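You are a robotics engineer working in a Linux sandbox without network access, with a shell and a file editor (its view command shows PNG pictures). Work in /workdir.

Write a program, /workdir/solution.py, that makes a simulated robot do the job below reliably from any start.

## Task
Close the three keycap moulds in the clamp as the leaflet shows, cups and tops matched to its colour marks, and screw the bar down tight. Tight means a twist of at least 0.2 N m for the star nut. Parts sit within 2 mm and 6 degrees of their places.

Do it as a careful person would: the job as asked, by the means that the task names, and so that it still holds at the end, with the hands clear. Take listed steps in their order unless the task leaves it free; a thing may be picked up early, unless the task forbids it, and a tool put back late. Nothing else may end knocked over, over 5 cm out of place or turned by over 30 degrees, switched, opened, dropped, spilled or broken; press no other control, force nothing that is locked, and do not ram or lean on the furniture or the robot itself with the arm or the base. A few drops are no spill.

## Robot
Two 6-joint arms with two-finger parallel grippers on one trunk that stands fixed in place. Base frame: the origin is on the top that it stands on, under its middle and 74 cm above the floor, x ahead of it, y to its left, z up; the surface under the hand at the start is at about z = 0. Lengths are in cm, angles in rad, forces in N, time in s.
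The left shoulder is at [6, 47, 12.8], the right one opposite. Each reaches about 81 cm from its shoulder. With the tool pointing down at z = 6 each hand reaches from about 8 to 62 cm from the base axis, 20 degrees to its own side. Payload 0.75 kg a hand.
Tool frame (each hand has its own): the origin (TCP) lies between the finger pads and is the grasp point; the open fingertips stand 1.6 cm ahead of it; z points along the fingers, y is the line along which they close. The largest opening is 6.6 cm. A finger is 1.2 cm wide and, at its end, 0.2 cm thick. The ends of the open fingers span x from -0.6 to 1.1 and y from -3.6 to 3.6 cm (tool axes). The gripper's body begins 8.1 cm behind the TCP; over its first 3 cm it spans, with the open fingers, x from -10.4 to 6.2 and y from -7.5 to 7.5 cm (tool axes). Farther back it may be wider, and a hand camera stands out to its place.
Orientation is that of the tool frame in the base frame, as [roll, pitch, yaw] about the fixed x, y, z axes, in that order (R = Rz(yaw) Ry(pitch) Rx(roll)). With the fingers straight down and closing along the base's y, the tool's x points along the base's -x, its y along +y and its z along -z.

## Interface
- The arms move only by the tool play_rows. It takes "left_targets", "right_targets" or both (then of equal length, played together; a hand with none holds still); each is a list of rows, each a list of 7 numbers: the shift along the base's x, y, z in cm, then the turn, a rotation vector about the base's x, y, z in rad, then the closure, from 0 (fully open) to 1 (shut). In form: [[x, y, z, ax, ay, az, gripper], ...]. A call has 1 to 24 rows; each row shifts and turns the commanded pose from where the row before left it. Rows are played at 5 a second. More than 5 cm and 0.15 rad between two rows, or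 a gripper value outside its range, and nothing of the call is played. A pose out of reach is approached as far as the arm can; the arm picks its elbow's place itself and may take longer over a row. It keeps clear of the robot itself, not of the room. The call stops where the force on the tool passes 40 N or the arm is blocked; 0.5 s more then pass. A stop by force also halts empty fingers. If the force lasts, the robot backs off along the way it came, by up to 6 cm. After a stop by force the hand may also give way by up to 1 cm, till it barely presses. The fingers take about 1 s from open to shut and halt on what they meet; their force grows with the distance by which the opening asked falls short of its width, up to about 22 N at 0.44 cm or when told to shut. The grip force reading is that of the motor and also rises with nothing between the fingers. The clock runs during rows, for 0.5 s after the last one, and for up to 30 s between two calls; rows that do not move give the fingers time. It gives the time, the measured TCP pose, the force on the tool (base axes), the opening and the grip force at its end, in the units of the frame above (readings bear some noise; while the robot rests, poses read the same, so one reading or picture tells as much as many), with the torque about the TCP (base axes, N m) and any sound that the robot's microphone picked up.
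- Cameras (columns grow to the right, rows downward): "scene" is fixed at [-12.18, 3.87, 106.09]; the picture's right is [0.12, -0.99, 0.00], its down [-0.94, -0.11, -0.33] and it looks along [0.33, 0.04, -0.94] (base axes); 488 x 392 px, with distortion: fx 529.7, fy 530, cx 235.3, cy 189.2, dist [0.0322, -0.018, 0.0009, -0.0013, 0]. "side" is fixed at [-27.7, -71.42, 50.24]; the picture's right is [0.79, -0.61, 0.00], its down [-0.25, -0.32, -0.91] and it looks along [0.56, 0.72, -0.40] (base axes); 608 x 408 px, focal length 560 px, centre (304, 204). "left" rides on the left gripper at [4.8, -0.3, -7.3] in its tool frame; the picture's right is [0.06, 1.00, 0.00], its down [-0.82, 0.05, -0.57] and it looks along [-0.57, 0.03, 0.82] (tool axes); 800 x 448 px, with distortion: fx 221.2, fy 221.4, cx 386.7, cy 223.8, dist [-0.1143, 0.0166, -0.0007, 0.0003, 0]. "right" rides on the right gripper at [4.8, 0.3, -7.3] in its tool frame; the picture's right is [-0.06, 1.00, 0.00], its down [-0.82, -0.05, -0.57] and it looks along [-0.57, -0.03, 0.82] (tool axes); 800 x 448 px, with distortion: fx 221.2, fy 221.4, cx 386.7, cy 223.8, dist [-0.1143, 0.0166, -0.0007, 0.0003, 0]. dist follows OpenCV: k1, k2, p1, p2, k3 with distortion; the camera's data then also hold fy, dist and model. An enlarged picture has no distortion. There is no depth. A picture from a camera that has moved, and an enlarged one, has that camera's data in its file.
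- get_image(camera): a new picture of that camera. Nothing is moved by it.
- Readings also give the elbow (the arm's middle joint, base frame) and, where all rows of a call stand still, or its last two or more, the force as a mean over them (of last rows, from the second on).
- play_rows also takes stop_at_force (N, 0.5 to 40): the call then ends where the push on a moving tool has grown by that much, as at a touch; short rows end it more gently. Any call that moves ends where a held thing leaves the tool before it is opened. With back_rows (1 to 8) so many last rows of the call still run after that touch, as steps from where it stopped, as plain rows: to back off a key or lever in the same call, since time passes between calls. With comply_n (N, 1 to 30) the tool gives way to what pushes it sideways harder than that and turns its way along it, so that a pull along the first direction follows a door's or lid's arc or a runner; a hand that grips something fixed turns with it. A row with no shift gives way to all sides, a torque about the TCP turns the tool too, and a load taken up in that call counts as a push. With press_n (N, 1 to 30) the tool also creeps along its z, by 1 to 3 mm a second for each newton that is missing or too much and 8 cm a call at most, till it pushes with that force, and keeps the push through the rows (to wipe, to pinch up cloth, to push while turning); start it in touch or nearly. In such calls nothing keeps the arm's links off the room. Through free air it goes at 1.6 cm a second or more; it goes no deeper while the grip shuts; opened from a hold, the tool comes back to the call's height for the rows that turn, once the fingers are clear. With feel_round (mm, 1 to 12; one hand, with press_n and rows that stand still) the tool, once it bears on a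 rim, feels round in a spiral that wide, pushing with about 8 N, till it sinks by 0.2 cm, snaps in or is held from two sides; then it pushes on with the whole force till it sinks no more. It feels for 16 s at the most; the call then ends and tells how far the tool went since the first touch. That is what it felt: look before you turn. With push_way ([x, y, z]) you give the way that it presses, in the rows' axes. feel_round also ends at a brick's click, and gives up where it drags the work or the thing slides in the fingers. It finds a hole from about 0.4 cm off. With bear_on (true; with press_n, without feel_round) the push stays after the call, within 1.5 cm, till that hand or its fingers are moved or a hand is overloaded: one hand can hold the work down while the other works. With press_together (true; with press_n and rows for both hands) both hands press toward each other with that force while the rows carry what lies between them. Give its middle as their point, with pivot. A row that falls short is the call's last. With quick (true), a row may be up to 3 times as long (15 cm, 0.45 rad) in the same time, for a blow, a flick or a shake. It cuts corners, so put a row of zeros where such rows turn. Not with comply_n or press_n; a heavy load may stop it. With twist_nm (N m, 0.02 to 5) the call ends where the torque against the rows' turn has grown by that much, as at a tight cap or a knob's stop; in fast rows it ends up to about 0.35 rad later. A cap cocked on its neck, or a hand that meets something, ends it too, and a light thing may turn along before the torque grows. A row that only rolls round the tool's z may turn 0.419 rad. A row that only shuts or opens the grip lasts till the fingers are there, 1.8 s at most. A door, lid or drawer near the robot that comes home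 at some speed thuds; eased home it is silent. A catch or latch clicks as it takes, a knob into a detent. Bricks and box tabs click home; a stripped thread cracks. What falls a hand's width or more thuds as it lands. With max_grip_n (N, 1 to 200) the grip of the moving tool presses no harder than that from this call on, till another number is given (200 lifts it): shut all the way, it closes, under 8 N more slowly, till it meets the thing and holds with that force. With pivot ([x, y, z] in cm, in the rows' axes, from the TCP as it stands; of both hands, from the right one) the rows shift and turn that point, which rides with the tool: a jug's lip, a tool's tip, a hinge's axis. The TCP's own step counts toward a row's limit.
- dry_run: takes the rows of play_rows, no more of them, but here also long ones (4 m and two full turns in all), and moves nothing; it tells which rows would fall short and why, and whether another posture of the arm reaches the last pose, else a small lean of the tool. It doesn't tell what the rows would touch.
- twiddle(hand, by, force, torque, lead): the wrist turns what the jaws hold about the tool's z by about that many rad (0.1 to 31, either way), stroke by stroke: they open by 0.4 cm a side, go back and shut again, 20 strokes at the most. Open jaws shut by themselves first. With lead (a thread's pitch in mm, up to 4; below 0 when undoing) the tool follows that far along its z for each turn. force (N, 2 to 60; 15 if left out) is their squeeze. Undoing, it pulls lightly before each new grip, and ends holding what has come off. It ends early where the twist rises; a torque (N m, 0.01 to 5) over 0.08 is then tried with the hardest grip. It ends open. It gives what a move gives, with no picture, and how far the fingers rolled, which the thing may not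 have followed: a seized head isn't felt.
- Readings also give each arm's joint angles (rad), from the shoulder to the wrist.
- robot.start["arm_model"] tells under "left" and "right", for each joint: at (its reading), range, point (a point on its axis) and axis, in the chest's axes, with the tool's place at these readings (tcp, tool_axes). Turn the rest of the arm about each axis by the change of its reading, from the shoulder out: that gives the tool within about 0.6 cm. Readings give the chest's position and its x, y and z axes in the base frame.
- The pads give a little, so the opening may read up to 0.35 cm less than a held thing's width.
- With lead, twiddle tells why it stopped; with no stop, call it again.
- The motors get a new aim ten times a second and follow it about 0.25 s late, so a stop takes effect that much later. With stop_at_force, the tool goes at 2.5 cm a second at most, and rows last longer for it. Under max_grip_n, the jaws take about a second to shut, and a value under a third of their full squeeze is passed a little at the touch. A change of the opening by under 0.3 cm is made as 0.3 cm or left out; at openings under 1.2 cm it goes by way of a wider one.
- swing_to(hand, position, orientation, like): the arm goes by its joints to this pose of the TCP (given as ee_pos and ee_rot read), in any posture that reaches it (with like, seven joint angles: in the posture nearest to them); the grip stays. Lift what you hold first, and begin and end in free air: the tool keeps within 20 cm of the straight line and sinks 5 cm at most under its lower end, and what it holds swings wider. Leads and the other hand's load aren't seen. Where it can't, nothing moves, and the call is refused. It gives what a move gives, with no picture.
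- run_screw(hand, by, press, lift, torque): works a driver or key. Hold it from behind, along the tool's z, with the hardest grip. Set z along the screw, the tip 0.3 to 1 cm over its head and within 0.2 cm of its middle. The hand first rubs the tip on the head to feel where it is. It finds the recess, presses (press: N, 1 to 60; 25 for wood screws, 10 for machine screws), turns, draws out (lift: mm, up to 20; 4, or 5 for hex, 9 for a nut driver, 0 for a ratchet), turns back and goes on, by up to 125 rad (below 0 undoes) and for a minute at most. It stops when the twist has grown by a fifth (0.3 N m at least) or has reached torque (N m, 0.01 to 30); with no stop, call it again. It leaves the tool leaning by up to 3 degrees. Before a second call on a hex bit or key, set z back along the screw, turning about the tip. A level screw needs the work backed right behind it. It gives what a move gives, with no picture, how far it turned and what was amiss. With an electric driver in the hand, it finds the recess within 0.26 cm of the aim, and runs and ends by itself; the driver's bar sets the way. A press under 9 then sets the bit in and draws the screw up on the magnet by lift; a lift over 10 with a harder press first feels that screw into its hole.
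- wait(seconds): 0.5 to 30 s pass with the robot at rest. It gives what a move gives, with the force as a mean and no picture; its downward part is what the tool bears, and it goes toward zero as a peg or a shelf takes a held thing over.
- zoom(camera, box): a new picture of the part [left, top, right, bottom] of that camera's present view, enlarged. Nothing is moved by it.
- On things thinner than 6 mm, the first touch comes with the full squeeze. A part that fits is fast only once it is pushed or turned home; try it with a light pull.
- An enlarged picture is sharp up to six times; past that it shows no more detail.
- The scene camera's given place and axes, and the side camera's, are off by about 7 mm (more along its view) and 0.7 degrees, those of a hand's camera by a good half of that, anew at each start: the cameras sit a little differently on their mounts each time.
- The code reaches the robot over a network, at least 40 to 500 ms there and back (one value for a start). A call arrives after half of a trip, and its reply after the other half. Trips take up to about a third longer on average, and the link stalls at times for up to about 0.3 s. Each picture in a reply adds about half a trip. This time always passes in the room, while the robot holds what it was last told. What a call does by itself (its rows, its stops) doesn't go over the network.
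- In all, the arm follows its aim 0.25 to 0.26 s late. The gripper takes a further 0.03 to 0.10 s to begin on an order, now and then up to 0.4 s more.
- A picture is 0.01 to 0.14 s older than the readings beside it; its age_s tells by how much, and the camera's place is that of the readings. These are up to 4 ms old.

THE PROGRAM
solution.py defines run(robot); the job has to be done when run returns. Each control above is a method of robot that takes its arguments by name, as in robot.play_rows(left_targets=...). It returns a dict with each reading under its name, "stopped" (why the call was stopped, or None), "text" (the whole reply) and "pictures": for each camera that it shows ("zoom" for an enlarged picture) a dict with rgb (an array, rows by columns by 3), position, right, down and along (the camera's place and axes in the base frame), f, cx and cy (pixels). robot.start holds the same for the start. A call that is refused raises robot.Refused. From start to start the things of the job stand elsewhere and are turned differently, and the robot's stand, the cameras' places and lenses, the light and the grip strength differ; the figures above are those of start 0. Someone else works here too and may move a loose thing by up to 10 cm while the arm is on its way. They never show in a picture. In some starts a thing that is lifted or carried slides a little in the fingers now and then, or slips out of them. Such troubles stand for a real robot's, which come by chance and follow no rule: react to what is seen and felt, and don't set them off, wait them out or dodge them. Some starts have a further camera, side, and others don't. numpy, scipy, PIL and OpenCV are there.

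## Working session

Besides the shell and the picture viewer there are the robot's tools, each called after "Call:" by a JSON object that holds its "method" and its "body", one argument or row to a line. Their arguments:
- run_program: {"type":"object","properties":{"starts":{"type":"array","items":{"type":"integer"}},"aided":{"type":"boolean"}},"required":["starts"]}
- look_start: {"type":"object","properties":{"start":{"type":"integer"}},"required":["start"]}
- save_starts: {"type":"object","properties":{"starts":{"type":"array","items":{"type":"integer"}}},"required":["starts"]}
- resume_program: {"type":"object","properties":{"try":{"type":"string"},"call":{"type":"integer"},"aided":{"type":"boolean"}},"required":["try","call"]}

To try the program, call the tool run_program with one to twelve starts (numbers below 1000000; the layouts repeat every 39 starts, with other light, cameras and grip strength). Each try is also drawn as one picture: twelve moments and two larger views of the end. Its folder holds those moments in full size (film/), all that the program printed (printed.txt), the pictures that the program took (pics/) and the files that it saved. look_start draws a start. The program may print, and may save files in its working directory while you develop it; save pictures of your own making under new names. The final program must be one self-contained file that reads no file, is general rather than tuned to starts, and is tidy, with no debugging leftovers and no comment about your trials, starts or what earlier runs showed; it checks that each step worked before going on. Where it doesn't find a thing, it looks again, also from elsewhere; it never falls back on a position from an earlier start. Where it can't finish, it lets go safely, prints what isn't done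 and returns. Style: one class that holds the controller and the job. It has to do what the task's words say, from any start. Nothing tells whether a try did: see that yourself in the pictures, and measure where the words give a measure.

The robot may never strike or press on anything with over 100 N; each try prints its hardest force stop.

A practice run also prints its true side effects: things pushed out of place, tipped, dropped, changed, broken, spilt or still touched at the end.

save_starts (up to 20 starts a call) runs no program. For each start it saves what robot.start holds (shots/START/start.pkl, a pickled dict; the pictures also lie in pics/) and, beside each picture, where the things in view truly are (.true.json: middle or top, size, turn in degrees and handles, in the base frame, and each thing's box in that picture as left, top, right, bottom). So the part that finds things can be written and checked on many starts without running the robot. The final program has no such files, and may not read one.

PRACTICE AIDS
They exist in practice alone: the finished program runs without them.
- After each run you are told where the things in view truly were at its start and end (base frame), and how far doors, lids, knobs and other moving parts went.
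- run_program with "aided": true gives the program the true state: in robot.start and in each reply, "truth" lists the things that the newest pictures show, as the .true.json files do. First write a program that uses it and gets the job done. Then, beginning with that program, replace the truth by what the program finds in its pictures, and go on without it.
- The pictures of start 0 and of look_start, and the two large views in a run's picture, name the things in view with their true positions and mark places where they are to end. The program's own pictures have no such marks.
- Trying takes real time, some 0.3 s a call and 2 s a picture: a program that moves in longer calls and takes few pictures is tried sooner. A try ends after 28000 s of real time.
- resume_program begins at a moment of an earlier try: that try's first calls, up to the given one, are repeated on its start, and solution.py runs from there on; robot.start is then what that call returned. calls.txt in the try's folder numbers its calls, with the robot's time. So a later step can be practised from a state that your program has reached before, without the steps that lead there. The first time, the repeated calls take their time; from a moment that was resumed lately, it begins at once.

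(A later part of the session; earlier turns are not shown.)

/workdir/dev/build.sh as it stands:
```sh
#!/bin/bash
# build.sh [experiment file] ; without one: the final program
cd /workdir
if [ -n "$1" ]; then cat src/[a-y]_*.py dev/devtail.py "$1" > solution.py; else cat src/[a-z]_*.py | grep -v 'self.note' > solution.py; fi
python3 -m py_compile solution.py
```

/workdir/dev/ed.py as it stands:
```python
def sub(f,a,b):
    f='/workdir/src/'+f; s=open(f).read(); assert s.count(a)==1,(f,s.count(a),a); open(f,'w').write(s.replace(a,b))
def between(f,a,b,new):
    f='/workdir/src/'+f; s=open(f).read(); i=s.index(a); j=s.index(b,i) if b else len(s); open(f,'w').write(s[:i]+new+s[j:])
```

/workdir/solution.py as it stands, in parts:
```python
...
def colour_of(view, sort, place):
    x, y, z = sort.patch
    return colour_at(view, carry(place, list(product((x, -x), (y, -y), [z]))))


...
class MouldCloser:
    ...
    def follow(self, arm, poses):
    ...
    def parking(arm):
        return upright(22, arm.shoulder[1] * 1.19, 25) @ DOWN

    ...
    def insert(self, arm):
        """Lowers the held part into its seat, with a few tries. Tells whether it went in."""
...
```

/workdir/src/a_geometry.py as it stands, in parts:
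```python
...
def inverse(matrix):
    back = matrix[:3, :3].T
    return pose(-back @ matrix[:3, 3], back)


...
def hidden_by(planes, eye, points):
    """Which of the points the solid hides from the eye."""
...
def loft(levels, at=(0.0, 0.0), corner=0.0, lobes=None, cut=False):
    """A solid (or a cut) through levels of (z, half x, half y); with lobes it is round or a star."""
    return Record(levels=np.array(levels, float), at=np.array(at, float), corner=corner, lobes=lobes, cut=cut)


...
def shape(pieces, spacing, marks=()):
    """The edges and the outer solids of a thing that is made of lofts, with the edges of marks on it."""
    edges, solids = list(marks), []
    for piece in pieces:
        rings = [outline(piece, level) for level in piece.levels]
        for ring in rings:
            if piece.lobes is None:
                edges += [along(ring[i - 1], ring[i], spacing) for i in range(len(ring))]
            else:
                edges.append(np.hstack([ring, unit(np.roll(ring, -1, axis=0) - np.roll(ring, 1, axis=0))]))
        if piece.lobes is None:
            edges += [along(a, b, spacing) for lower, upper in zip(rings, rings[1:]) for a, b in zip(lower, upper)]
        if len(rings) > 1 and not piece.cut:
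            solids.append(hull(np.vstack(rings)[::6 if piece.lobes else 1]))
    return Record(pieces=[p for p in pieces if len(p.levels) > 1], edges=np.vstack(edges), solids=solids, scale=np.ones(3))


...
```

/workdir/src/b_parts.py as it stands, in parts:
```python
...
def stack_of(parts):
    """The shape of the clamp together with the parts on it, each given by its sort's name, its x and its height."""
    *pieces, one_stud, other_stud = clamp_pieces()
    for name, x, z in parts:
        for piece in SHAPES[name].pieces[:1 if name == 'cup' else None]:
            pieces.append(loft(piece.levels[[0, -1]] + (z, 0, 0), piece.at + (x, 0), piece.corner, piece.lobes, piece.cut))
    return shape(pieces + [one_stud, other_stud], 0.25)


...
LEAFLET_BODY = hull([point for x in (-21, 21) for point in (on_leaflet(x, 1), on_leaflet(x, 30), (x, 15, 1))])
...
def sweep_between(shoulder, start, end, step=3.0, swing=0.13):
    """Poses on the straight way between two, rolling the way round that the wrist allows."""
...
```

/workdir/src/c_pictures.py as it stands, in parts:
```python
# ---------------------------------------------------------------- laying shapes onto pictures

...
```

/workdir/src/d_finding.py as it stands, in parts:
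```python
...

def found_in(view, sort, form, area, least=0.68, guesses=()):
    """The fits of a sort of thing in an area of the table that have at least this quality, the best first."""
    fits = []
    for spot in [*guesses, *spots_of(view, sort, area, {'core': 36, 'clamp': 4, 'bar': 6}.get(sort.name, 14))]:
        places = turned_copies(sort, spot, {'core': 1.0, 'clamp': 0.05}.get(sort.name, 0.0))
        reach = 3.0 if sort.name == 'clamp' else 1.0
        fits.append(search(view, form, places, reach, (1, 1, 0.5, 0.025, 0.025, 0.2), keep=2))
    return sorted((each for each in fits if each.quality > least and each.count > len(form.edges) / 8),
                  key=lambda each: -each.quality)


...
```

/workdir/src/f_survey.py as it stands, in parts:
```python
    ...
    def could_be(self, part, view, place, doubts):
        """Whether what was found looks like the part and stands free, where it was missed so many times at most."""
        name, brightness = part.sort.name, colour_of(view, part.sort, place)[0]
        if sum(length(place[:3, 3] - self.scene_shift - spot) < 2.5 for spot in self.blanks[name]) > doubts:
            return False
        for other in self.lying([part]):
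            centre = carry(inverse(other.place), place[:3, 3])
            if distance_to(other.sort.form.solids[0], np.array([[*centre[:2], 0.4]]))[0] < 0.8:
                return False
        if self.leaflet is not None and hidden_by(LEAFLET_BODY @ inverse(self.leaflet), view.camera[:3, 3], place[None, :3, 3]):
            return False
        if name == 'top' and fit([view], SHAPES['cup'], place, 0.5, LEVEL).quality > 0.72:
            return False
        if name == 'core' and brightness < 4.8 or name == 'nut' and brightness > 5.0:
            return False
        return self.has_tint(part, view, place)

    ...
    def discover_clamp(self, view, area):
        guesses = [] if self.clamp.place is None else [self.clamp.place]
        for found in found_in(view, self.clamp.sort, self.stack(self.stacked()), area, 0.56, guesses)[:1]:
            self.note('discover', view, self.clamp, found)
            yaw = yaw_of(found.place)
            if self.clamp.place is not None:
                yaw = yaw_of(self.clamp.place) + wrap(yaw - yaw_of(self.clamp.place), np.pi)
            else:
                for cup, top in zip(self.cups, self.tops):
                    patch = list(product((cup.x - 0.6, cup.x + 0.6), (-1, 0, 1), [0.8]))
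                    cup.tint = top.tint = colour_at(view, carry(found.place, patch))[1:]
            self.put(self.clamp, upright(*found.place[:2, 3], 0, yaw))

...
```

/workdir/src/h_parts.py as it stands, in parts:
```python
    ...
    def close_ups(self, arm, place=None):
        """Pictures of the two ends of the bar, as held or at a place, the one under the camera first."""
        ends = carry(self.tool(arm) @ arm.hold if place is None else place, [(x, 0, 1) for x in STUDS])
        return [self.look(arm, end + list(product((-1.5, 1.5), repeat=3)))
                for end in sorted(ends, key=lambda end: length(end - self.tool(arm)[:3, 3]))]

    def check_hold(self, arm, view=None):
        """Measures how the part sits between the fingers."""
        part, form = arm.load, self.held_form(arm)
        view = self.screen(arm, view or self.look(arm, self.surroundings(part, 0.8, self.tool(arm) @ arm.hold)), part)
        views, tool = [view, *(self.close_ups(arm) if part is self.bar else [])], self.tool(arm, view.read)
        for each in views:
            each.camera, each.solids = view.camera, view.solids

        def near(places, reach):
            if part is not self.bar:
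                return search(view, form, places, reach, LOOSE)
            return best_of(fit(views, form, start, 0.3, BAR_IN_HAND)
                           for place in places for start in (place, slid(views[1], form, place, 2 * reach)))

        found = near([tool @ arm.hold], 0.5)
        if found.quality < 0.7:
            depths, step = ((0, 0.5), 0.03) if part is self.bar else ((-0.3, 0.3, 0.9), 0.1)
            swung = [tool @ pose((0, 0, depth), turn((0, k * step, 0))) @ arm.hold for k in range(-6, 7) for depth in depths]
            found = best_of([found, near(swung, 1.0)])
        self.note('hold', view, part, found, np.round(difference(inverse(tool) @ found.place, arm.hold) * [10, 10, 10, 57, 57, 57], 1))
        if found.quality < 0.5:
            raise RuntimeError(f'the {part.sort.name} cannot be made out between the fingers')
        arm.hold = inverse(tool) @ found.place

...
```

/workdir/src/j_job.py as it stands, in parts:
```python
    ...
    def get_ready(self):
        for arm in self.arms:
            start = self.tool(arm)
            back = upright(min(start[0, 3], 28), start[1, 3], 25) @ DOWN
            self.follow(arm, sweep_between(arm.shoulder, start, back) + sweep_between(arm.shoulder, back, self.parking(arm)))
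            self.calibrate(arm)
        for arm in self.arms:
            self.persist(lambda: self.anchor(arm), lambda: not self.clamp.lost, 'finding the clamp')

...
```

```bash
cd /workdir; for k in cup core top bar nut; do echo -n "$k: "; grep -h "discovered $k" runs/0[56]*/log.txt runs/041*/log.txt | awk '{printf "%.2f\n",$NF}' | sort -n | head -4 | tr '\n' ' '; echo; done; python3 - <<'E'
import sys; sys.path.insert(0,'dev')
from ed import *
sub('d_finding.py','def found_in(view, sort, form, area, least=0.68, guesses=()):\n    """The fits of a sort of thing in an area of the table that have at least this quality, the best first."""\n    fits = []','def found_in(view, sort, form, area, guesses=()):\n    """The good fits of a sort of thing in an area of the table, the best first."""\n    fits, least = [], 0.61 if sort.name == \'clamp\' else 0.67')
sub('f_survey.py','area, 0.56, guesses)','area, guesses)')
sub('c_pictures.py','# ---------------------------------------------------------------- laying shapes onto pictures','# ---------------------------------------------------------------- laying shapes onto pictures')
E
tail -c 60 src/c_pictures.py | cat -A | tail -3; head -3 src/d_finding.py; dev/build.sh; grep -n -B3 "finding things on the table" solution.py; awk 'length>122{print FILENAME": "FNR": "length}' solution.py
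```

```text
cup: 0.72 0.72 0.72 0.73 
core: 0.69 0.71 0.71 0.71 
top: 0.77 0.79 0.79 0.79 
bar: 0.70 0.70 0.70 0.70 
nut: 0.71 0.72 0.73 0.75 
 found.place, reach + 0.6), 0.1, trust)])$
    return found$
$
# ---------------------------------------------------------------- finding things on the table

def stitched(pictures):
561-        found = best_of([found, fit([view], form, slid(view, form, found.place, reach + 0.6), 0.1, trust)])
562-    return found
563-
564:# ---------------------------------------------------------------- finding things on the table
solution.py: 157: 123
solution.py: 275: 123
solution.py: 1035: 128
solution.py: 1312: 125
solution.py: 1634: 125
```

```bash
cd /workdir; echo >> src/c_pictures.py; python3 - <<'E'
import sys; sys.path.insert(0,'dev')
from ed import *
sub('a_geometry.py','''    return Record(pieces=[p for p in pieces if len(p.levels) > 1], edges=np.vstack(edges), solids=solids, scale=np.ones(3))''','''    pieces = [piece for piece in pieces if len(piece.levels) > 1]
    return Record(pieces=pieces, edges=np.vstack(edges), solids=solids, scale=np.ones(3))''')
sub('b_parts.py','''            pieces.append(loft(piece.levels[[0, -1]] + (z, 0, 0), piece.at''','''            levels = piece.levels[[0, -1]] + (z, 0, 0)
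            pieces.append(loft(levels, piece.at''')
sub('f_survey.py','''        if self.leaflet is not None and hidden_by(LEAFLET_BODY @ inverse(self.leaflet), view.camera[:3, 3], place[None, :3, 3]):''','''        if self.leaflet is not None and hidden_by(LEAFLET_BODY @ inverse(self.leaflet), eye, place[None, :3, 3]):''')
sub('f_survey.py','''        name, brightness = part.sort.name, colour_of(view, part.sort, place)[0]''','''        name, eye, brightness = part.sort.name, view.camera[:3, 3], colour_of(view, part.sort, place)[0]''')
sub('h_parts.py','''@ arm.hold for k in range(-6, 7) for depth in depths]''','''@ arm.hold
                     for k in range(-6, 7) for depth in depths]''')
sub('j_job.py','''            self.follow(arm, sweep_between(arm.shoulder, start, back) + sweep_between(arm.shoulder, back, self.parking(arm)))''','''            self.follow(arm, sweep_between(arm.shoulder, start, back)
                        + sweep_between(arm.shoulder, back, self.parking(arm)))''')
E
dev/build.sh; python3 -c "import solution"; awk 'length>122' solution.py | wc -l; grep -nE "^# ---" -B2 solution.py | grep -vE "^[0-9]+-$|^--|# ---"; grep -cE "self\.note|checkpoint|pickle" solution.py; cp solution.py final_v1.py
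```

```text
0
0
```

Call:
{"method": "run_program", "body": {
  "starts": [85,86,87,88,89,90,91,92,93,94,116,151]
}}

```text
start 85: the program ran to its end; ended at 1672 s after 1256 calls; force stops 0; side effects: none; picture: runs/061_start85/film.png
truly, at the start (base frame, cm): mould clamp middle [21.1, -4.5, 3.5], turned -101.0 degrees; mould cup middle [20.6, -22.7, 1.4], turned -10.0 degrees; mould cup middle [9.5, -7.8, 1.4], turned -161.0 degrees; mould cup middle [8.5, 4.9, 1.4], turned 54.0 degrees; stem core middle [31.2, -15.5, 1.2], turned 86.0 degrees; stem core middle [16.5, 12.7, 1.2], turned 3.0 degrees; stem core middle [28.1, -20.9, 1.2], turned -164.0 degrees; mould top middle [29.3, -34.2, 0.8], turned 177.0 degrees; mould top middle [38.6, -42.1, 0.8], turned 96.0 degrees; mould top middle [10.0, -25.6, 0.8], turned -78.0 degrees; pressure bar middle [31.9, -0.3, 0.5], turned -92.0 degrees; star nut middle [24.0, 12.5, 0.7], turned 130.0 degrees; star nut middle [16.1, -34.9, 0.7], turned 124.0 degrees; mould leaflet middle [49.1, 13.1, 13.3], turned -90.0 degrees; pad keycap middle [29.4, 40.1, 0.6], turned -88.0 degrees; volume knob middle [34.2, 40.1, 0.8], turned -90.0 degrees
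truly, at the end (base frame, cm): mould clamp middle [20.6, -4.0, 3.5], turned -99.0 degrees; mould cup middle [20.5, -4.0, 2.2], turned 81.0 degrees; mould cup middle [19.6, -9.9, 2.2], turned -99.0 degrees; mould cup middle [21.5, 1.9, 2.2], turned -100.0 degrees; stem core middle [19.6, -9.9, 3.1], turned 81.0 degrees; stem core middle [21.5, 1.9, 3.1], turned -10.0 degrees; stem core middle [20.6, -4.0, 3.1], turned -99.0 degrees; mould top middle [19.6, -9.9, 3.8], turned -99.0 degrees; mould top middle [21.5, 1.9, 3.8], turned 80.0 degrees; mould top middle [20.5, -4.0, 3.8], turned -99.0 degrees; pressure bar middle [20.5, -3.9, 5.1], turned -100.0 degrees; star nut middle [22.2, 6.1, 6.2], turned -141.0 degrees; star nut middle [18.9, -14.1, 6.3], turned 80.0 degrees; pad switch middle [24.6, 54.5, 0.8], turned -89.0 degrees; pad switch middle [19.8, 54.5, 0.8], turned -96.0 degrees; pad switch middle [24.6, 49.7, 0.8], turned -84.0 degrees
Trying again: the cup is not where it was.
The moulds are closed and both nuts are tight.

start 86: the program ran to its end; ended at 1387 s after 1108 calls; force stops 0; side effects: none; picture: runs/061_start86/film.png
truly, at the start (base frame, cm): mould clamp middle [23.6, 1.4, 3.5], turned -78.0 degrees; mould cup middle [13.1, -9.0, 1.4], turned 173.0 degrees; mould cup middle [13.4, 1.2, 1.4], turned 159.0 degrees; mould cup middle [18.0, 26.5, 1.4], turned -48.0 degrees; stem core middle [25.0, 33.2, 1.2], turned 70.0 degrees; stem core middle [7.2, 4.4, 1.2], turned -31.0 degrees; stem core middle [40.5, 15.1, 1.2], turned 135.0 degrees; mould top middle [44.3, -16.7, 0.8], turned -27.0 degrees; mould top middle [13.6, -26.8, 0.8], turned -144.0 degrees; mould top middle [6.9, -12.1, 0.8], turned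 165.0 degrees; pressure bar middle [33.9, -7.9, 0.5], turned -94.0 degrees; star nut middle [18.6, 17.1, 0.7], turned 104.0 degrees; star nut middle [18.1, -15.1, 0.7], turned -150.0 degrees; mould leaflet middle [54.3, 14.6, 13.3], turned -89.0 degrees; pad keycap middle [29.4, 45.1, 0.6], turned -88.0 degrees; volume knob middle [34.2, 45.1, 0.8], turned -90.0 degrees
truly, at the end (base frame, cm): mould clamp middle [22.7, 1.7, 3.5], turned -82.0 degrees; mould cup middle [22.7, 1.7, 2.2], turned -82.0 degrees; mould cup middle [23.6, -4.2, 2.2], turned -82.0 degrees; mould cup middle [21.9, 7.6, 2.2], turned -82.0 degrees; stem core middle [22.7, 1.7, 3.1], turned 8.0 degrees; stem core middle [23.6, -4.1, 3.1], turned 8.0 degrees; stem core middle [21.9, 7.7, 3.1], turned -172.0 degrees; mould top middle [23.6, -4.1, 3.8], turned 98.0 degrees; mould top middle [21.9, 7.7, 3.8], turned 98.0 degrees; mould top middle [22.7, 1.7, 3.8], turned 98.0 degrees; pressure bar middle [22.7, 1.8, 5.1], turned -82.0 degrees; star nut middle [21.3, 11.8, 6.2], turned 22.0 degrees; star nut middle [24.1, -8.4, 6.3], turned 94.0 degrees; pad switch middle [24.6, 54.7, 0.8], turned -84.0 degrees; pad switch middle [19.8, 54.7, 0.8], turned -91.0 degrees; pad switch middle [24.6, 59.5, 0.8], turned -89.0 degrees
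The moulds are closed and both nuts are tight.

start 87: the program ran to its end; ended at 1527 s after 1188 calls; force stops 0; side effects: none; picture: runs/061_start87/film.png
truly, at the start (base frame, cm): mould clamp middle [25.0, 0.0, 3.5], turned -90.0 degrees; mould cup middle [22.2, 21.5, 1.4], turned -127.0 degrees; mould cup middle [29.6, 35.1, 1.4], turned -96.0 degrees; mould cup middle [29.8, 22.5, 1.4], turned 148.0 degrees; stem core middle [17.4, 29.3, 1.2], turned 131.0 degrees; stem core middle [42.4, -9.6, 1.2], turned -84.0 degrees; stem core middle [15.5, -0.8, 1.2], turned 139.0 degrees; mould top middle [39.5, -35.2, 0.8], turned -90.0 degrees; mould top middle [13.7, -9.6, 0.8], turned -161.0 degrees; mould top middle [7.9, -17.3, 0.8], turned 105.0 degrees; pressure bar middle [32.2, -3.4, 0.5], turned -89.0 degrees; star nut middle [13.5, 5.1, 0.7], turned -58.0 degrees; star nut middle [12.4, -23.5, 0.7], turned 36.0 degrees; mould leaflet middle [48.7, 15.0, 13.3], turned -89.0 degrees; green t-shirt middle [69.6, -30.0, 0.2], its own corners (two of the hem, then the upper outer ends) [[87.9, -16.5, 0.2], [87.8, -43.4, 0.5], [60.9, -50.9, 0.3], [60.9, -9.1, 0.3]], the middle of its top edge [53.6, -30.0, 0.2], 100% lying open
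truly, at the end (base frame, cm): mould clamp middle [24.2, 0.0, 3.5], turned -93.0 degrees; mould cup middle [24.2, 0.0, 2.2], turned -93.0 degrees; mould cup middle [23.9, -6.0, 2.2], turned 87.0 degrees; mould cup middle [24.5, 6.0, 2.2], turned 87.0 degrees; stem core middle [24.6, 6.0, 3.1], turned 87.0 degrees; stem core middle [24.2, 0.0, 3.1], turned 177.0 degrees; mould top middle [23.9, -5.9, 3.8], turned -93.0 degrees; mould top middle [24.6, 6.0, 3.8], turned 87.0 degrees; mould top middle [24.2, 0.0, 3.8], turned -93.0 degrees; pressure bar middle [24.3, -0.1, 5.1], turned -93.0 degrees; star nut middle [24.7, 10.2, 6.2], turned -93.0 degrees; star nut middle [23.7, -10.2, 6.2], turned 162.0 degrees; pad switch middle [24.6, 54.7, 0.8], turned -84.0 degrees; pad switch middle [19.8, 54.7, 0.8], turned -91.0 degrees; pad switch middle [24.6, 59.5, 0.8], turned -89.0 degrees; pad switch middle [19.8, 59.5, 0.8], turned -96.0 degrees
The moulds are closed and both nuts are tight.

start 88: the program ran to its end; ended at 2243 s after 1300 calls; force stops 0; side effects: none; picture: runs/061_start88/film.png
truly, at the start (base frame, cm): mould clamp middle [25.1, -2.6, 3.5], turned -81.0 degrees; mould cup middle [12.6, -0.6, 1.4], turned 26.0 degrees; mould cup middle [24.0, 23.4, 1.4], turned -7.0 degrees; mould cup middle [33.2, 13.7, 1.4], turned -61.0 degrees; stem core middle [18.5, 25.3, 1.2], turned -131.0 degrees; stem core middle [32.5, -26.3, 1.2], turned -44.0 degrees; stem core middle [21.5, -18.7, 1.2], turned 171.0 degrees; mould top middle [4.8, -20.2, 0.8], turned 84.0 degrees; mould top middle [5.6, -10.7, 0.8], turned -121.0 degrees; mould top middle [13.6, 10.7, 0.8], turned -128.0 degrees; pressure bar middle [34.2, -3.1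, 0.5], turned -93.0 degrees; star nut middle [5.4, 22.2, 0.7], turned 59.0 degrees; star nut middle [41.8, -32.7, 0.7], turned -109.0 degrees; mould leaflet middle [49.3, 21.1, 13.3], turned -92.0 degrees; volume knob middle [34.2, 45.1, 0.8], turned -90.0 degrees; pad keycap middle [29.4, 45.1, 0.6], turned -88.0 degrees
truly, at the end (base frame, cm): mould clamp middle [24.1, -2.6, 3.5], turned -85.0 degrees; mould cup middle [24.1, -2.6, 2.2], turned 95.0 degrees; mould cup middle [24.6, -8.6, 2.2], turned 95.0 degrees; mould cup middle [23.7, 3.4, 2.2], turned -85.0 degrees; stem core middle [23.7, 3.4, 3.1], turned -175.0 degrees; stem core middle [24.2, -2.6, 3.1], turned 5.0 degrees; stem core middle [24.7, -8.6, 3.1], turned -175.0 degrees; mould top middle [24.7, -8.6, 3.8], turned 95.0 degrees; mould top middle [23.7, 3.4, 3.8], turned 95.0 degrees; mould top middle [24.2, -2.6, 3.8], turned 95.0 degrees; pressure bar middle [24.1, -2.6, 5.1], turned -85.0 degrees; star nut middle [23.3, 7.6, 6.2], turned 36.0 degrees; star nut middle [25.0, -12.8, 6.3], turned -17.0 degrees; pad switch middle [24.6, 54.7, 0.8], turned -84.0 degrees; pad switch middle [19.8, 54.7, 0.8], turned -91.0 degrees; pad switch middle [24.6, 59.5, 0.8], turned -89.0 degrees
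The moulds are closed and both nuts are tight.

start 89: the program ran to its end; ended at 1139 s after 862 calls; force stops 0; side effects: none; picture: runs/061_start89/film.png
truly, at the start (base frame, cm): mould clamp middle [20.3, 7.4, 3.5], turned -88.0 degrees; mould cup middle [3.8, 20.3, 1.4], turned -129.0 degrees; mould cup middle [26.6, 39.1, 1.4], turned -122.0 degrees; mould cup middle [12.9, 11.2, 1.4], turned 176.0 degrees; stem core middle [15.5, -13.8, 1.2], turned 73.0 degrees; stem core middle [9.1, -11.7, 1.2], turned -27.0 degrees; stem core middle [34.9, -20.1, 1.2], turned -15.0 degrees; mould top middle [22.9, -19.0, 0.8], turned -145.0 degrees; mould top middle [12.1, -0.3, 0.8], turned 148.0 degrees; mould top middle [32.7, -7.7, 0.8], turned -178.0 degrees; pressure bar middle [30.2, 13.4, 0.5], turned -89.0 degrees; star nut middle [19.5, 25.1, 0.7], turned 166.0 degrees; star nut middle [22.9, -9.1, 0.7], turned 145.0 degrees; mould leaflet middle [45.2, 27.3, 13.3], turned -93.0 degrees; folded green t-shirt middle [71.4, 13.6, 3.0], turned 91.0 degrees; folded green t-shirt middle [71.7, 14.5, 1.0], turned 89.0 degrees
truly, at the end (base frame, cm): mould clamp middle [20.3, 7.4, 3.5], turned -88.0 degrees; mould cup middle [20.4, 7.5, 2.2], turned -88.0 degrees; mould cup middle [20.5, 1.4, 2.2], turned -88.0 degrees; mould cup middle [20.2, 13.4, 2.2], turned 92.0 degrees; stem core middle [20.4, 7.5, 3.1], turned 92.0 degrees; stem core middle [20.6, 1.4, 3.1], turned 2.0 degrees; stem core middle [20.2, 13.5, 3.1], turned 2.0 degrees; mould top middle [20.6, 1.4, 3.8], turned -88.0 degrees; mould top middle [20.2, 13.5, 3.8], turned 92.0 degrees; mould top middle [20.4, 7.5, 3.8], turned -88.0 degrees; pressure bar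 middle [30.2, 13.4, 0.5], turned -89.0 degrees; star nut middle [19.5, 25.1, 0.7], turned 166.0 degrees; star nut middle [22.9, -9.1, 0.7], turned 145.0 degrees; pad keycap middle [24.4, 55.1, 0.6], turned -88.0 degrees; pad switch middle [19.6, 59.9, 0.8], turned -92.0 degrees; pad keycap middle [24.4, 59.9, 0.6], turned -95.0 degrees
Trying again: the fingers have not got round the cup.
Trying again: the fingers have not got round the bar.
Trying again: the fingers have not got round the bar.
Trying again: the fingers have not got round the bar.
Trying again: the fingers have not got round the bar.
Trying again: the fingers have not got round the bar.
Trying again: the fingers have not got round the bar.
Trying again: the fingers have not got round the bar.
Trying again: the fingers have not got round the bar.
Trying again: the fingers have not got round the bar.
Trying again: the fingers have not got round the bar.
Trying again: the fingers have not got round the bar.
Trying again: the fingers have not got round the bar.
Trying again: the bar is not where it was.
Trying again: the fingers have not got round the bar.
Trying again: the fingers have not got round the bar.
Giving up: seating a bar did not succeed in 15 tries.
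Not done: a bar is not in its place; a nut is not in its place; a nut is not in its place; a nut is not known to be tight; a nut is not known to be tight.

start 90: the program ran to its end; ended at 1782 s after 1407 calls; force stops 0; side effects: none; picture: runs/061_start90/film.png
truly, at the start (base frame, cm): mould clamp middle [19.9, -9.3, 3.5], turned 90.0 degrees; mould cup middle [12.3, 20.1, 1.4], turned -154.0 degrees; mould cup middle [8.3, -6.8, 1.4], turned -122.0 degrees; mould cup middle [20.5, 13.0, 1.4], turned 171.0 degrees; stem core middle [35.1, -31.7, 1.2], turned 59.0 degrees; stem core middle [11.3, -34.9, 1.2], turned -171.0 degrees; stem core middle [41.2, -24.8, 1.2], turned 77.0 degrees; mould top middle [49.4, -24.1, 0.8], turned -117.0 degrees; mould top middle [23.0, -48.0, 0.8], turned -54.0 degrees; mould top middle [28.9, -27.3, 0.8], turned -83.0 degrees; pressure bar middle [27.9, -8.2, 0.5], turned -91.0 degrees; star nut middle [28.4, 16.3, 0.7], turned 57.0 degrees; star nut middle [15.7, -26.9, 0.7], turned -79.0 degrees; macro pad leaflet middle [47.8, 65.0, 13.3], turned -90.0 degrees; pad keycap middle [34.2, 44.7, 0.6], turned -87.0 degrees; pad keycap middle [34.2, 49.5, 0.6], turned -94.0 degrees
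truly, at the end (base frame, cm): mould clamp middle [19.2, -8.8, 3.5], turned 90.0 degrees; mould cup middle [19.2, -8.8, 2.2], turned 90.0 degrees; mould cup middle [19.1, -2.8, 2.2], turned 90.0 degrees; mould cup middle [19.2, -14.8, 2.2], turned -90.0 degrees; stem core middle [19.1, -2.7, 3.1], turned 90.0 degrees; stem core middle [19.2, -14.7, 3.1], turned -90.0 degrees; stem core middle [19.2, -8.7, 3.1], turned -90.0 degrees; mould top middle [19.1, -2.7, 3.8], turned 90.0 degrees; mould top middle [19.1, -14.8, 3.8], turned 90.0 degrees; mould top middle [19.2, -8.7, 3.8], turned -90.0 degrees; pressure bar middle [19.1, -8.7, 5.1], turned -90.0 degrees; star nut middle [19.1, 1.4, 6.2], turned -45.0 degrees; star nut middle [19.2, -19.0, 6.2], turned -125.0 degrees; thumb nut middle [19.8, 59.0, 0.5], turned -90.0 degrees; pad switch middle [24.6, 49.5, 0.8], turned -89.0 degrees; pad switch middle [19.8, 49.5, 0.8], turned -96.0 degrees
The moulds are closed and both nuts are tight.

start 91: the program ran to its end; ended at 2240 s after 1385 calls; force stops 0; side effects: none; picture: runs/061_start91/film.png
truly, at the start (base frame, cm): mould clamp middle [26.1, -1.2, 3.5], turned -88.0 degrees; mould cup middle [18.3, 30.2, 1.4], turned 48.0 degrees; mould cup middle [22.0, 20.1, 1.4], turned 94.0 degrees; mould cup middle [28.2, 26.2, 1.4], turned 93.0 degrees; stem core middle [11.3, -9.6, 1.2], turned 46.0 degrees; stem core middle [41.7, -17.3, 1.2], turned -178.0 degrees; stem core middle [7.6, -5.0, 1.2], turned -104.0 degrees; mould top middle [28.0, -39.5, 0.8], turned 110.0 degrees; mould top middle [32.1, -27.0, 0.8], turned 132.0 degrees; mould top middle [20.2, -20.6, 0.8], turned 139.0 degrees; pressure bar middle [33.8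, 4.5, 0.5], turned -87.0 degrees; star nut middle [11.7, 14.8, 0.7], turned -136.0 degrees; star nut middle [35.9, -12.4, 0.7], turned 62.0 degrees; mould leaflet middle [48.8, 18.6, 13.3], turned -94.0 degrees; volume knob middle [34.2, 45.1, 0.8], turned -90.0 degrees; pad keycap middle [29.4, 45.1, 0.6], turned -88.0 degrees
truly, at the end (base frame, cm): mould clamp middle [24.8, -1.7, 3.5], turned -94.0 degrees; mould cup middle [24.8, -1.7, 2.2], turned 86.0 degrees; mould cup middle [24.4, -7.6, 2.2], turned 86.0 degrees; mould cup middle [25.3, 4.4, 2.2], turned 86.0 degrees; stem core middle [24.4, -7.7, 3.1], turned 86.0 degrees; stem core middle [24.8, -1.7, 3.1], turned -94.0 degrees; stem core middle [25.4, 4.3, 3.1], turned -4.0 degrees; mould top middle [24.4, -7.7, 3.8], turned 86.0 degrees; mould top middle [25.3, 4.3, 3.8], turned 86.0 degrees; mould top middle [24.8, -1.7, 3.8], turned 86.0 degrees; pressure bar middle [24.9, -1.7, 5.1], turned -94.0 degrees; star nut middle [25.6, 8.5, 6.2], turned -154.0 degrees; star nut middle [24.1, -11.8, 6.2], turned -14.0 degrees; pad switch middle [24.6, 54.7, 0.8], turned -84.0 degrees; pad switch middle [19.8, 54.7, 0.8], turned -91.0 degrees; pad switch middle [24.6, 59.5, 0.8], turned -89.0 degrees
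Trying again: the cup is not where it was.
Trying again: the fingers have not got round the core.
The moulds are closed and both nuts are tight.

start 92: the program ran to its end; ended at 1545 s after 1103 calls; force stops 0; side effects: none; picture: runs/061_start92/film.png
truly, at the start (base frame, cm): mould clamp middle [26.2, 7.2, 3.5], turned -93.0 degrees; mould cup middle [14.2, -3.8, 1.4], turned -27.0 degrees; mould cup middle [30.0, 34.6, 1.4], turned 36.0 degrees; mould cup middle [18.7, 27.9, 1.4], turned -142.0 degrees; stem core middle [12.1, 17.4, 1.2], turned 50.0 degrees; stem core middle [28.9, 25.1, 1.2], turned 16.0 degrees; stem core middle [25.0, -10.0, 1.2], turned -144.0 degrees; mould top middle [29.0, -27.8, 0.8], turned 64.0 degrees; mould top middle [19.1, -18.3, 0.8], turned -27.0 degrees; mould top middle [30.1, -16.4, 0.8], turned -53.0 degrees; pressure bar middle [34.3, 11.5, 0.5], turned -91.0 degrees; star nut middle [24.7, 42.8, 0.7], turned -14.0 degrees; star nut middle [42.0, -4.7, 0.7], turned 78.0 degrees; mould leaflet middle [49.1, 31.9, 13.3], turned -86.0 degrees
truly, at the end (base frame, cm): mould clamp middle [25.8, 7.3, 3.5], turned -93.0 degrees; mould cup middle [25.9, 7.3, 2.2], turned -93.0 degrees; mould cup middle [25.6, 1.2, 2.2], turned 87.0 degrees; mould cup middle [26.1, 13.3, 2.2], turned 87.0 degrees; stem core middle [26.1, 13.2, 3.1], turned -3.0 degrees; stem core middle [25.9, 7.3, 3.1], turned -3.0 degrees; stem core middle [25.6, 1.2, 3.1], turned 87.0 degrees; mould top middle [25.6, 1.2, 3.8], turned 87.0 degrees; mould top middle [26.1, 13.2, 3.8], turned -93.0 degrees; mould top middle [25.9, 7.3, 3.8], turned -93.0 degrees; pressure bar middle [25.8, 7.2, 5.1], turned -93.0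 degrees; star nut middle [26.3, 17.5, 6.2], turned -31.0 degrees; star nut middle [25.3, -2.9, 6.2], turned -122.0 degrees; pad switch middle [19.8, 55.1, 0.8], turned -94.0 degrees; pad switch middle [19.8, 59.9, 0.8], turned -86.0 degrees; pad switch middle [24.6, 59.9, 0.8], turned -92.0 degrees
Trying again: the core is not where it was.
The moulds are closed and both nuts are tight.

start 93: the program ran to its end; ended at 1594 s after 1147 calls; force stops 0; side effects: none; picture: runs/061_start93/film.png
truly, at the start (base frame, cm): mould clamp middle [22.6, -2.7, 3.5], turned -78.0 degrees; mould cup middle [12.1, 10.1, 1.4], turned -135.0 degrees; mould cup middle [24.2, 33.7, 1.4], turned 105.0 degrees; mould cup middle [6.2, 20.3, 1.4], turned 176.0 degrees; stem core middle [38.0, -10.0, 1.2], turned -32.0 degrees; stem core middle [50.1, -10.3, 1.2], turned 72.0 degrees; stem core middle [44.8, -12.3, 1.2], turned -3.0 degrees; mould top middle [28.1, -21.0, 0.8], turned -136.0 degrees; mould top middle [11.0, -11.0, 0.8], turned -78.0 degrees; mould top middle [49.5, -29.3, 0.8], turned -72.0 degrees; pressure bar middle [32.6, -2.5, 0.5], turned 94.0 degrees; star nut middle [32.1, 36.5, 0.7], turned 88.0 degrees; star nut middle [33.6, -30.5, 0.7], turned 102.0 degrees; mould leaflet middle [49.7, 16.1, 13.3], turned -95.0 degrees; volume knob middle [34.2, 45.1, 0.8], turned -90.0 degrees; pad keycap middle [29.4, 45.1, 0.6], turned -88.0 degrees
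truly, at the end (base frame, cm): mould clamp middle [22.4, -1.7, 3.5], turned -80.0 degrees; mould cup middle [22.3, -1.7, 2.2], turned 100.0 degrees; mould cup middle [23.4, -7.6, 2.2], turned -80.0 degrees; mould cup middle [21.3, 4.2, 2.2], turned 100.0 degrees; stem core middle [21.4, 4.1, 3.1], turned -80.0 degrees; stem core middle [23.5, -7.6, 3.1], turned 100.0 degrees; stem core middle [22.3, -1.7, 3.1], turned -170.0 degrees; mould top middle [23.5, -7.6, 3.8], turned -80.0 degrees; mould top middle [21.4, 4.1, 3.8], turned -80.0 degrees; mould top middle [22.3, -1.7, 3.8], turned -80.0 degrees; pressure bar middle [22.4, -1.8, 5.1], turned 100.0 degrees; star nut middle [20.6, 8.3, 6.2], turned 40.0 degrees; star nut middle [24.1, -11.7, 6.2], turned 82.0 degrees; pad switch middle [24.6, 54.7, 0.8], turned -84.0 degrees; pad switch middle [19.8, 54.7, 0.8], turned -91.0 degrees; pad switch middle [24.6, 59.5, 0.8], turned -89.0 degrees
Trying again: the fingers have not got round the cup.
The moulds are closed and both nuts are tight.

start 94: the program ran to its end; ended at 1505 s after 1248 calls; force stops 0; side effects: none; picture: runs/061_start94/film.png
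truly, at the start (base frame, cm): mould clamp middle [26.2, 8.6, 3.5], turned -87.0 degrees; mould cup middle [21.5, 25.1, 1.4], turned -95.0 degrees; mould cup middle [9.3, 24.2, 1.4], turned -76.0 degrees; mould cup middle [27.9, 32.3, 1.4], turned 36.0 degrees; stem core middle [18.2, 4.9, 1.2], turned 36.0 degrees; stem core middle [20.5, 30.1, 1.2], turned 90.0 degrees; stem core middle [17.3, 37.4, 1.2], turned -87.0 degrees; mould top middle [32.7, -13.2, 0.8], turned -155.0 degrees; mould top middle [16.5, 17.7, 0.8], turned 148.0 degrees; mould top middle [39.3, -24.4, 0.8], turned 89.0 degrees; pressure bar middle [33.5, 10.0, 0.5], turned -90.0 degrees; star nut middle [27.4, 44.6, 0.7], turned -176.0 degrees; star nut middle [10.9, -3.1, 0.7], turned 107.0 degrees; mould leaflet middle [49.0, 28.0, 13.3], turned -94.0 degrees; volume knob middle [34.2, 55.1, 0.8], turned -90.0 degrees; pad keycap middle [29.4, 55.1, 0.6], turned -88.0 degrees
truly, at the end (base frame, cm): mould clamp middle [25.3, 8.5, 3.5], turned -90.0 degrees; mould cup middle [25.2, 8.5, 2.2], turned -90.0 degrees; mould cup middle [25.3, 2.5, 2.2], turned -90.0 degrees; mould cup middle [25.3, 14.5, 2.2], turned -90.0 degrees; stem core middle [25.2, 8.5, 3.1], turned 0.0 degrees; stem core middle [25.4, 2.4, 3.1], turned 90.0 degrees; stem core middle [25.3, 14.4, 3.1], turned -90.0 degrees; mould top middle [25.3, 2.4, 3.8], turned 90.0 degrees; mould top middle [25.3, 14.4, 3.8], turned 90.0 degrees; mould top middle [25.2, 8.5, 3.8], turned 90.0 degrees; pressure bar middle [25.3, 8.4, 5.1], turned -90.0 degrees; star nut middle [25.2, 18.7, 6.2], turned 90.0 degrees; star nut middle [25.3, -1.7, 6.2], turned 155.0 degrees; pad switch middle [19.8, 55.1, 0.8], turned -94.0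 degrees; pad switch middle [19.8, 59.9, 0.8], turned -86.0 degrees; pad switch middle [24.6, 59.9, 0.8], turned -92.0 degrees
The moulds are closed and both nuts are tight.

start 116: the program ran to its end; ended at 1635 s after 1129 calls; force stops 0; side effects: none; picture: runs/061_start116/film.png
truly, at the start (base frame, cm): mould clamp middle [25.0, -1.0, 3.5], turned -89.0 degrees; mould cup middle [9.3, 8.3, 1.4], turned 146.0 degrees; mould cup middle [23.5, 16.7, 1.4], turned 55.0 degrees; mould cup middle [25.9, 24.1, 1.4], turned 60.0 degrees; stem core middle [14.4, 24.7, 1.2], turned 180.0 degrees; stem core middle [17.2, -14.6, 1.2], turned -7.0 degrees; stem core middle [35.1, 17.7, 1.2], turned 54.0 degrees; mould top middle [26.4, -24.5, 0.8], turned 125.0 degrees; mould top middle [14.8, -4.8, 0.8], turned -150.0 degrees; mould top middle [38.1, -21.4, 0.8], turned -167.0 degrees; pressure bar middle [33.1, -4.3, 0.5], turned -90.0 degrees; star nut middle [35.8, 36.9, 0.7], turned 104.0 degrees; star nut middle [31.5, -31.5, 0.7], turned -167.0 degrees; mould leaflet middle [51.7, 16.4, 13.3], turned -82.0 degrees; volume knob middle [34.2, 45.1, 0.8], turned -90.0 degrees; pad keycap middle [29.4, 45.1, 0.6], turned -88.0 degrees
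truly, at the end (base frame, cm): mould clamp middle [24.3, -0.7, 3.5], turned -90.0 degrees; mould cup middle [24.3, -0.7, 2.2], turned 90.0 degrees; mould cup middle [24.3, -6.7, 2.2], turned -90.0 degrees; mould cup middle [24.2, 5.3, 2.2], turned 90.0 degrees; stem core middle [24.2, 5.3, 3.1], turned -180.0 degrees; stem core middle [24.3, -6.7, 3.1], turned 0.0 degrees; stem core middle [24.3, -0.7, 3.1], turned 90.0 degrees; mould top middle [24.3, -6.7, 3.8], turned 90.0 degrees; mould top middle [24.2, 5.3, 3.8], turned -90.0 degrees; mould top middle [24.3, -0.7, 3.8], turned -90.0 degrees; pressure bar middle [24.3, -0.8, 5.1], turned -90.0 degrees; star nut middle [24.2, 9.5, 6.2], turned 91.0 degrees; star nut middle [24.3, -10.9, 6.2], turned -78.0 degrees; pad switch middle [19.8, 54.7, 0.8], turned -91.0 degrees; pad switch middle [24.6, 54.7, 0.8], turned -84.0 degrees; pad switch middle [19.8, 59.5, 0.8], turned -96.0 degrees
Trying again: the fingers have not got round the bar.
Trying again: neither hand can get at the bar.
The moulds are closed and both nuts are tight.

start 151: the program ran to its end; ended at 1703 s after 1261 calls; force stops 0; side effects: none; picture: runs/061_start151/film.png
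truly, at the start (base frame, cm): mould clamp middle [26.3, 10.5, 3.5], turned -91.0 degrees; mould cup middle [41.0, 0.3, 1.4], turned 129.0 degrees; mould cup middle [15.7, 15.3, 1.4], turned -64.0 degrees; mould cup middle [5.0, 23.0, 1.4], turned 123.0 degrees; stem core middle [24.1, 27.9, 1.2], turned -180.0 degrees; stem core middle [18.2, 2.3, 1.2], turned -57.0 degrees; stem core middle [37.7, -12.1, 1.2], turned -72.0 degrees; mould top middle [20.5, -10.7, 0.8], turned -25.0 degrees; mould top middle [12.1, -11.7, 0.8], turned -116.0 degrees; mould top middle [47.2, -14.8, 0.8], turned 44.0 degrees; pressure bar middle [34.2, 7.8, 0.5], turned -90.0 degrees; star nut middle [26.6, 35.3, 0.7], turned 140.0 degrees; star nut middle [30.0, -18.5, 0.7], turned -143.0 degrees; mould leaflet middle [48.6, 28.9, 13.3], turned -91.0 degrees; green t-shirt middle [69.7, -20.0, 0.2], its own corners (two of the hem, then the upper outer ends) [[87.9, -6.5, 0.2], [87.9, -33.4, 0.5], [60.9, -40.9, 0.3], [60.9, 0.9, 0.3]], the middle of its top edge [53.6, -20.0, 0.2], 100% lying open
truly, at the end (base frame, cm): mould clamp middle [25.3, 10.9, 3.5], turned -95.0 degrees; mould cup middle [25.3, 11.0, 2.2], turned 85.0 degrees; mould cup middle [24.8, 5.0, 2.2], turned -95.0 degrees; mould cup middle [25.8, 17.0, 2.2], turned 85.0 degrees; stem core middle [25.9, 16.9, 3.1], turned 175.0 degrees; stem core middle [25.4, 10.9, 3.1], turned -95.0 degrees; stem core middle [24.8, 4.9, 3.1], turned 175.0 degrees; mould top middle [24.9, 4.9, 3.8], turned 85.0 degrees; mould top middle [25.8, 16.9, 3.8], turned 85.0 degrees; mould top middle [25.4, 11.0, 3.8], turned -95.0 degrees; pressure bar middle [25.4, 10.9, 5.1], turned 85.0 degrees; star nut middle [26.2, 21.1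, 6.2], turned -23.0 degrees; star nut middle [24.4, 0.8, 6.2], turned -142.0 degrees; pad switch middle [19.8, 55.1, 0.8], turned -94.0 degrees; pad switch middle [24.6, 59.9, 0.8], turned -92.0 degrees; pad switch middle [19.8, 59.9, 0.8], turned -86.0 degrees
The moulds are closed and both nuts are tight.
```

```bash
cd /workdir && ls && ls runs | tail -15 && cmp solution.py final_v1.py && cat runs/061_start89/printed.txt && wc -l src/*.py
```

```text
__pycache__
dev
final_v1.py
pics
runs
shots
solution.py
src
src_old1
src_old2
src_old3
src_old4
start0
060_start82
060_start83
060_start84
061_start116
061_start151
061_start85
061_start86
061_start87
061_start88
061_start89
061_start90
061_start91
061_start92
061_start93
061_start94
Trying again: the fingers have not got round the cup.
Trying again: the fingers have not got round the bar.
Trying again: the fingers have not got round the bar.
Trying again: the fingers have not got round the bar.
Trying again: the fingers have not got round the bar.
Trying again: the fingers have not got round the bar.
Trying again: the fingers have not got round the bar.
Trying again: the fingers have not got round the bar.
Trying again: the fingers have not got round the bar.
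Trying again: the fingers have not got round the bar.
Trying again: the fingers have not got round the bar.
Trying again: the fingers have not got round the bar.
Trying again: the fingers have not got round the bar.
Trying again: the bar is not where it was.
Trying again: the fingers have not got round the bar.
Trying again: the fingers have not got round the bar.
Giving up: seating a bar did not succeed in 15 tries.
Not done: a bar is not in its place; a nut is not in its place; a nut is not in its place; a nut is not known to be tight; a nut is not known to be tight.
  206 src/a_geometry.py
  194 src/b_parts.py
  166 src/c_pictures.py
   84 src/d_finding.py
  296 src/e_control.py
  190 src/f_survey.py
  100 src/g_plan.py
  295 src/h_parts.py
  125 src/i_nuts.py
   56 src/j_job.py
    4 src/z_run.py
 1716 total
```

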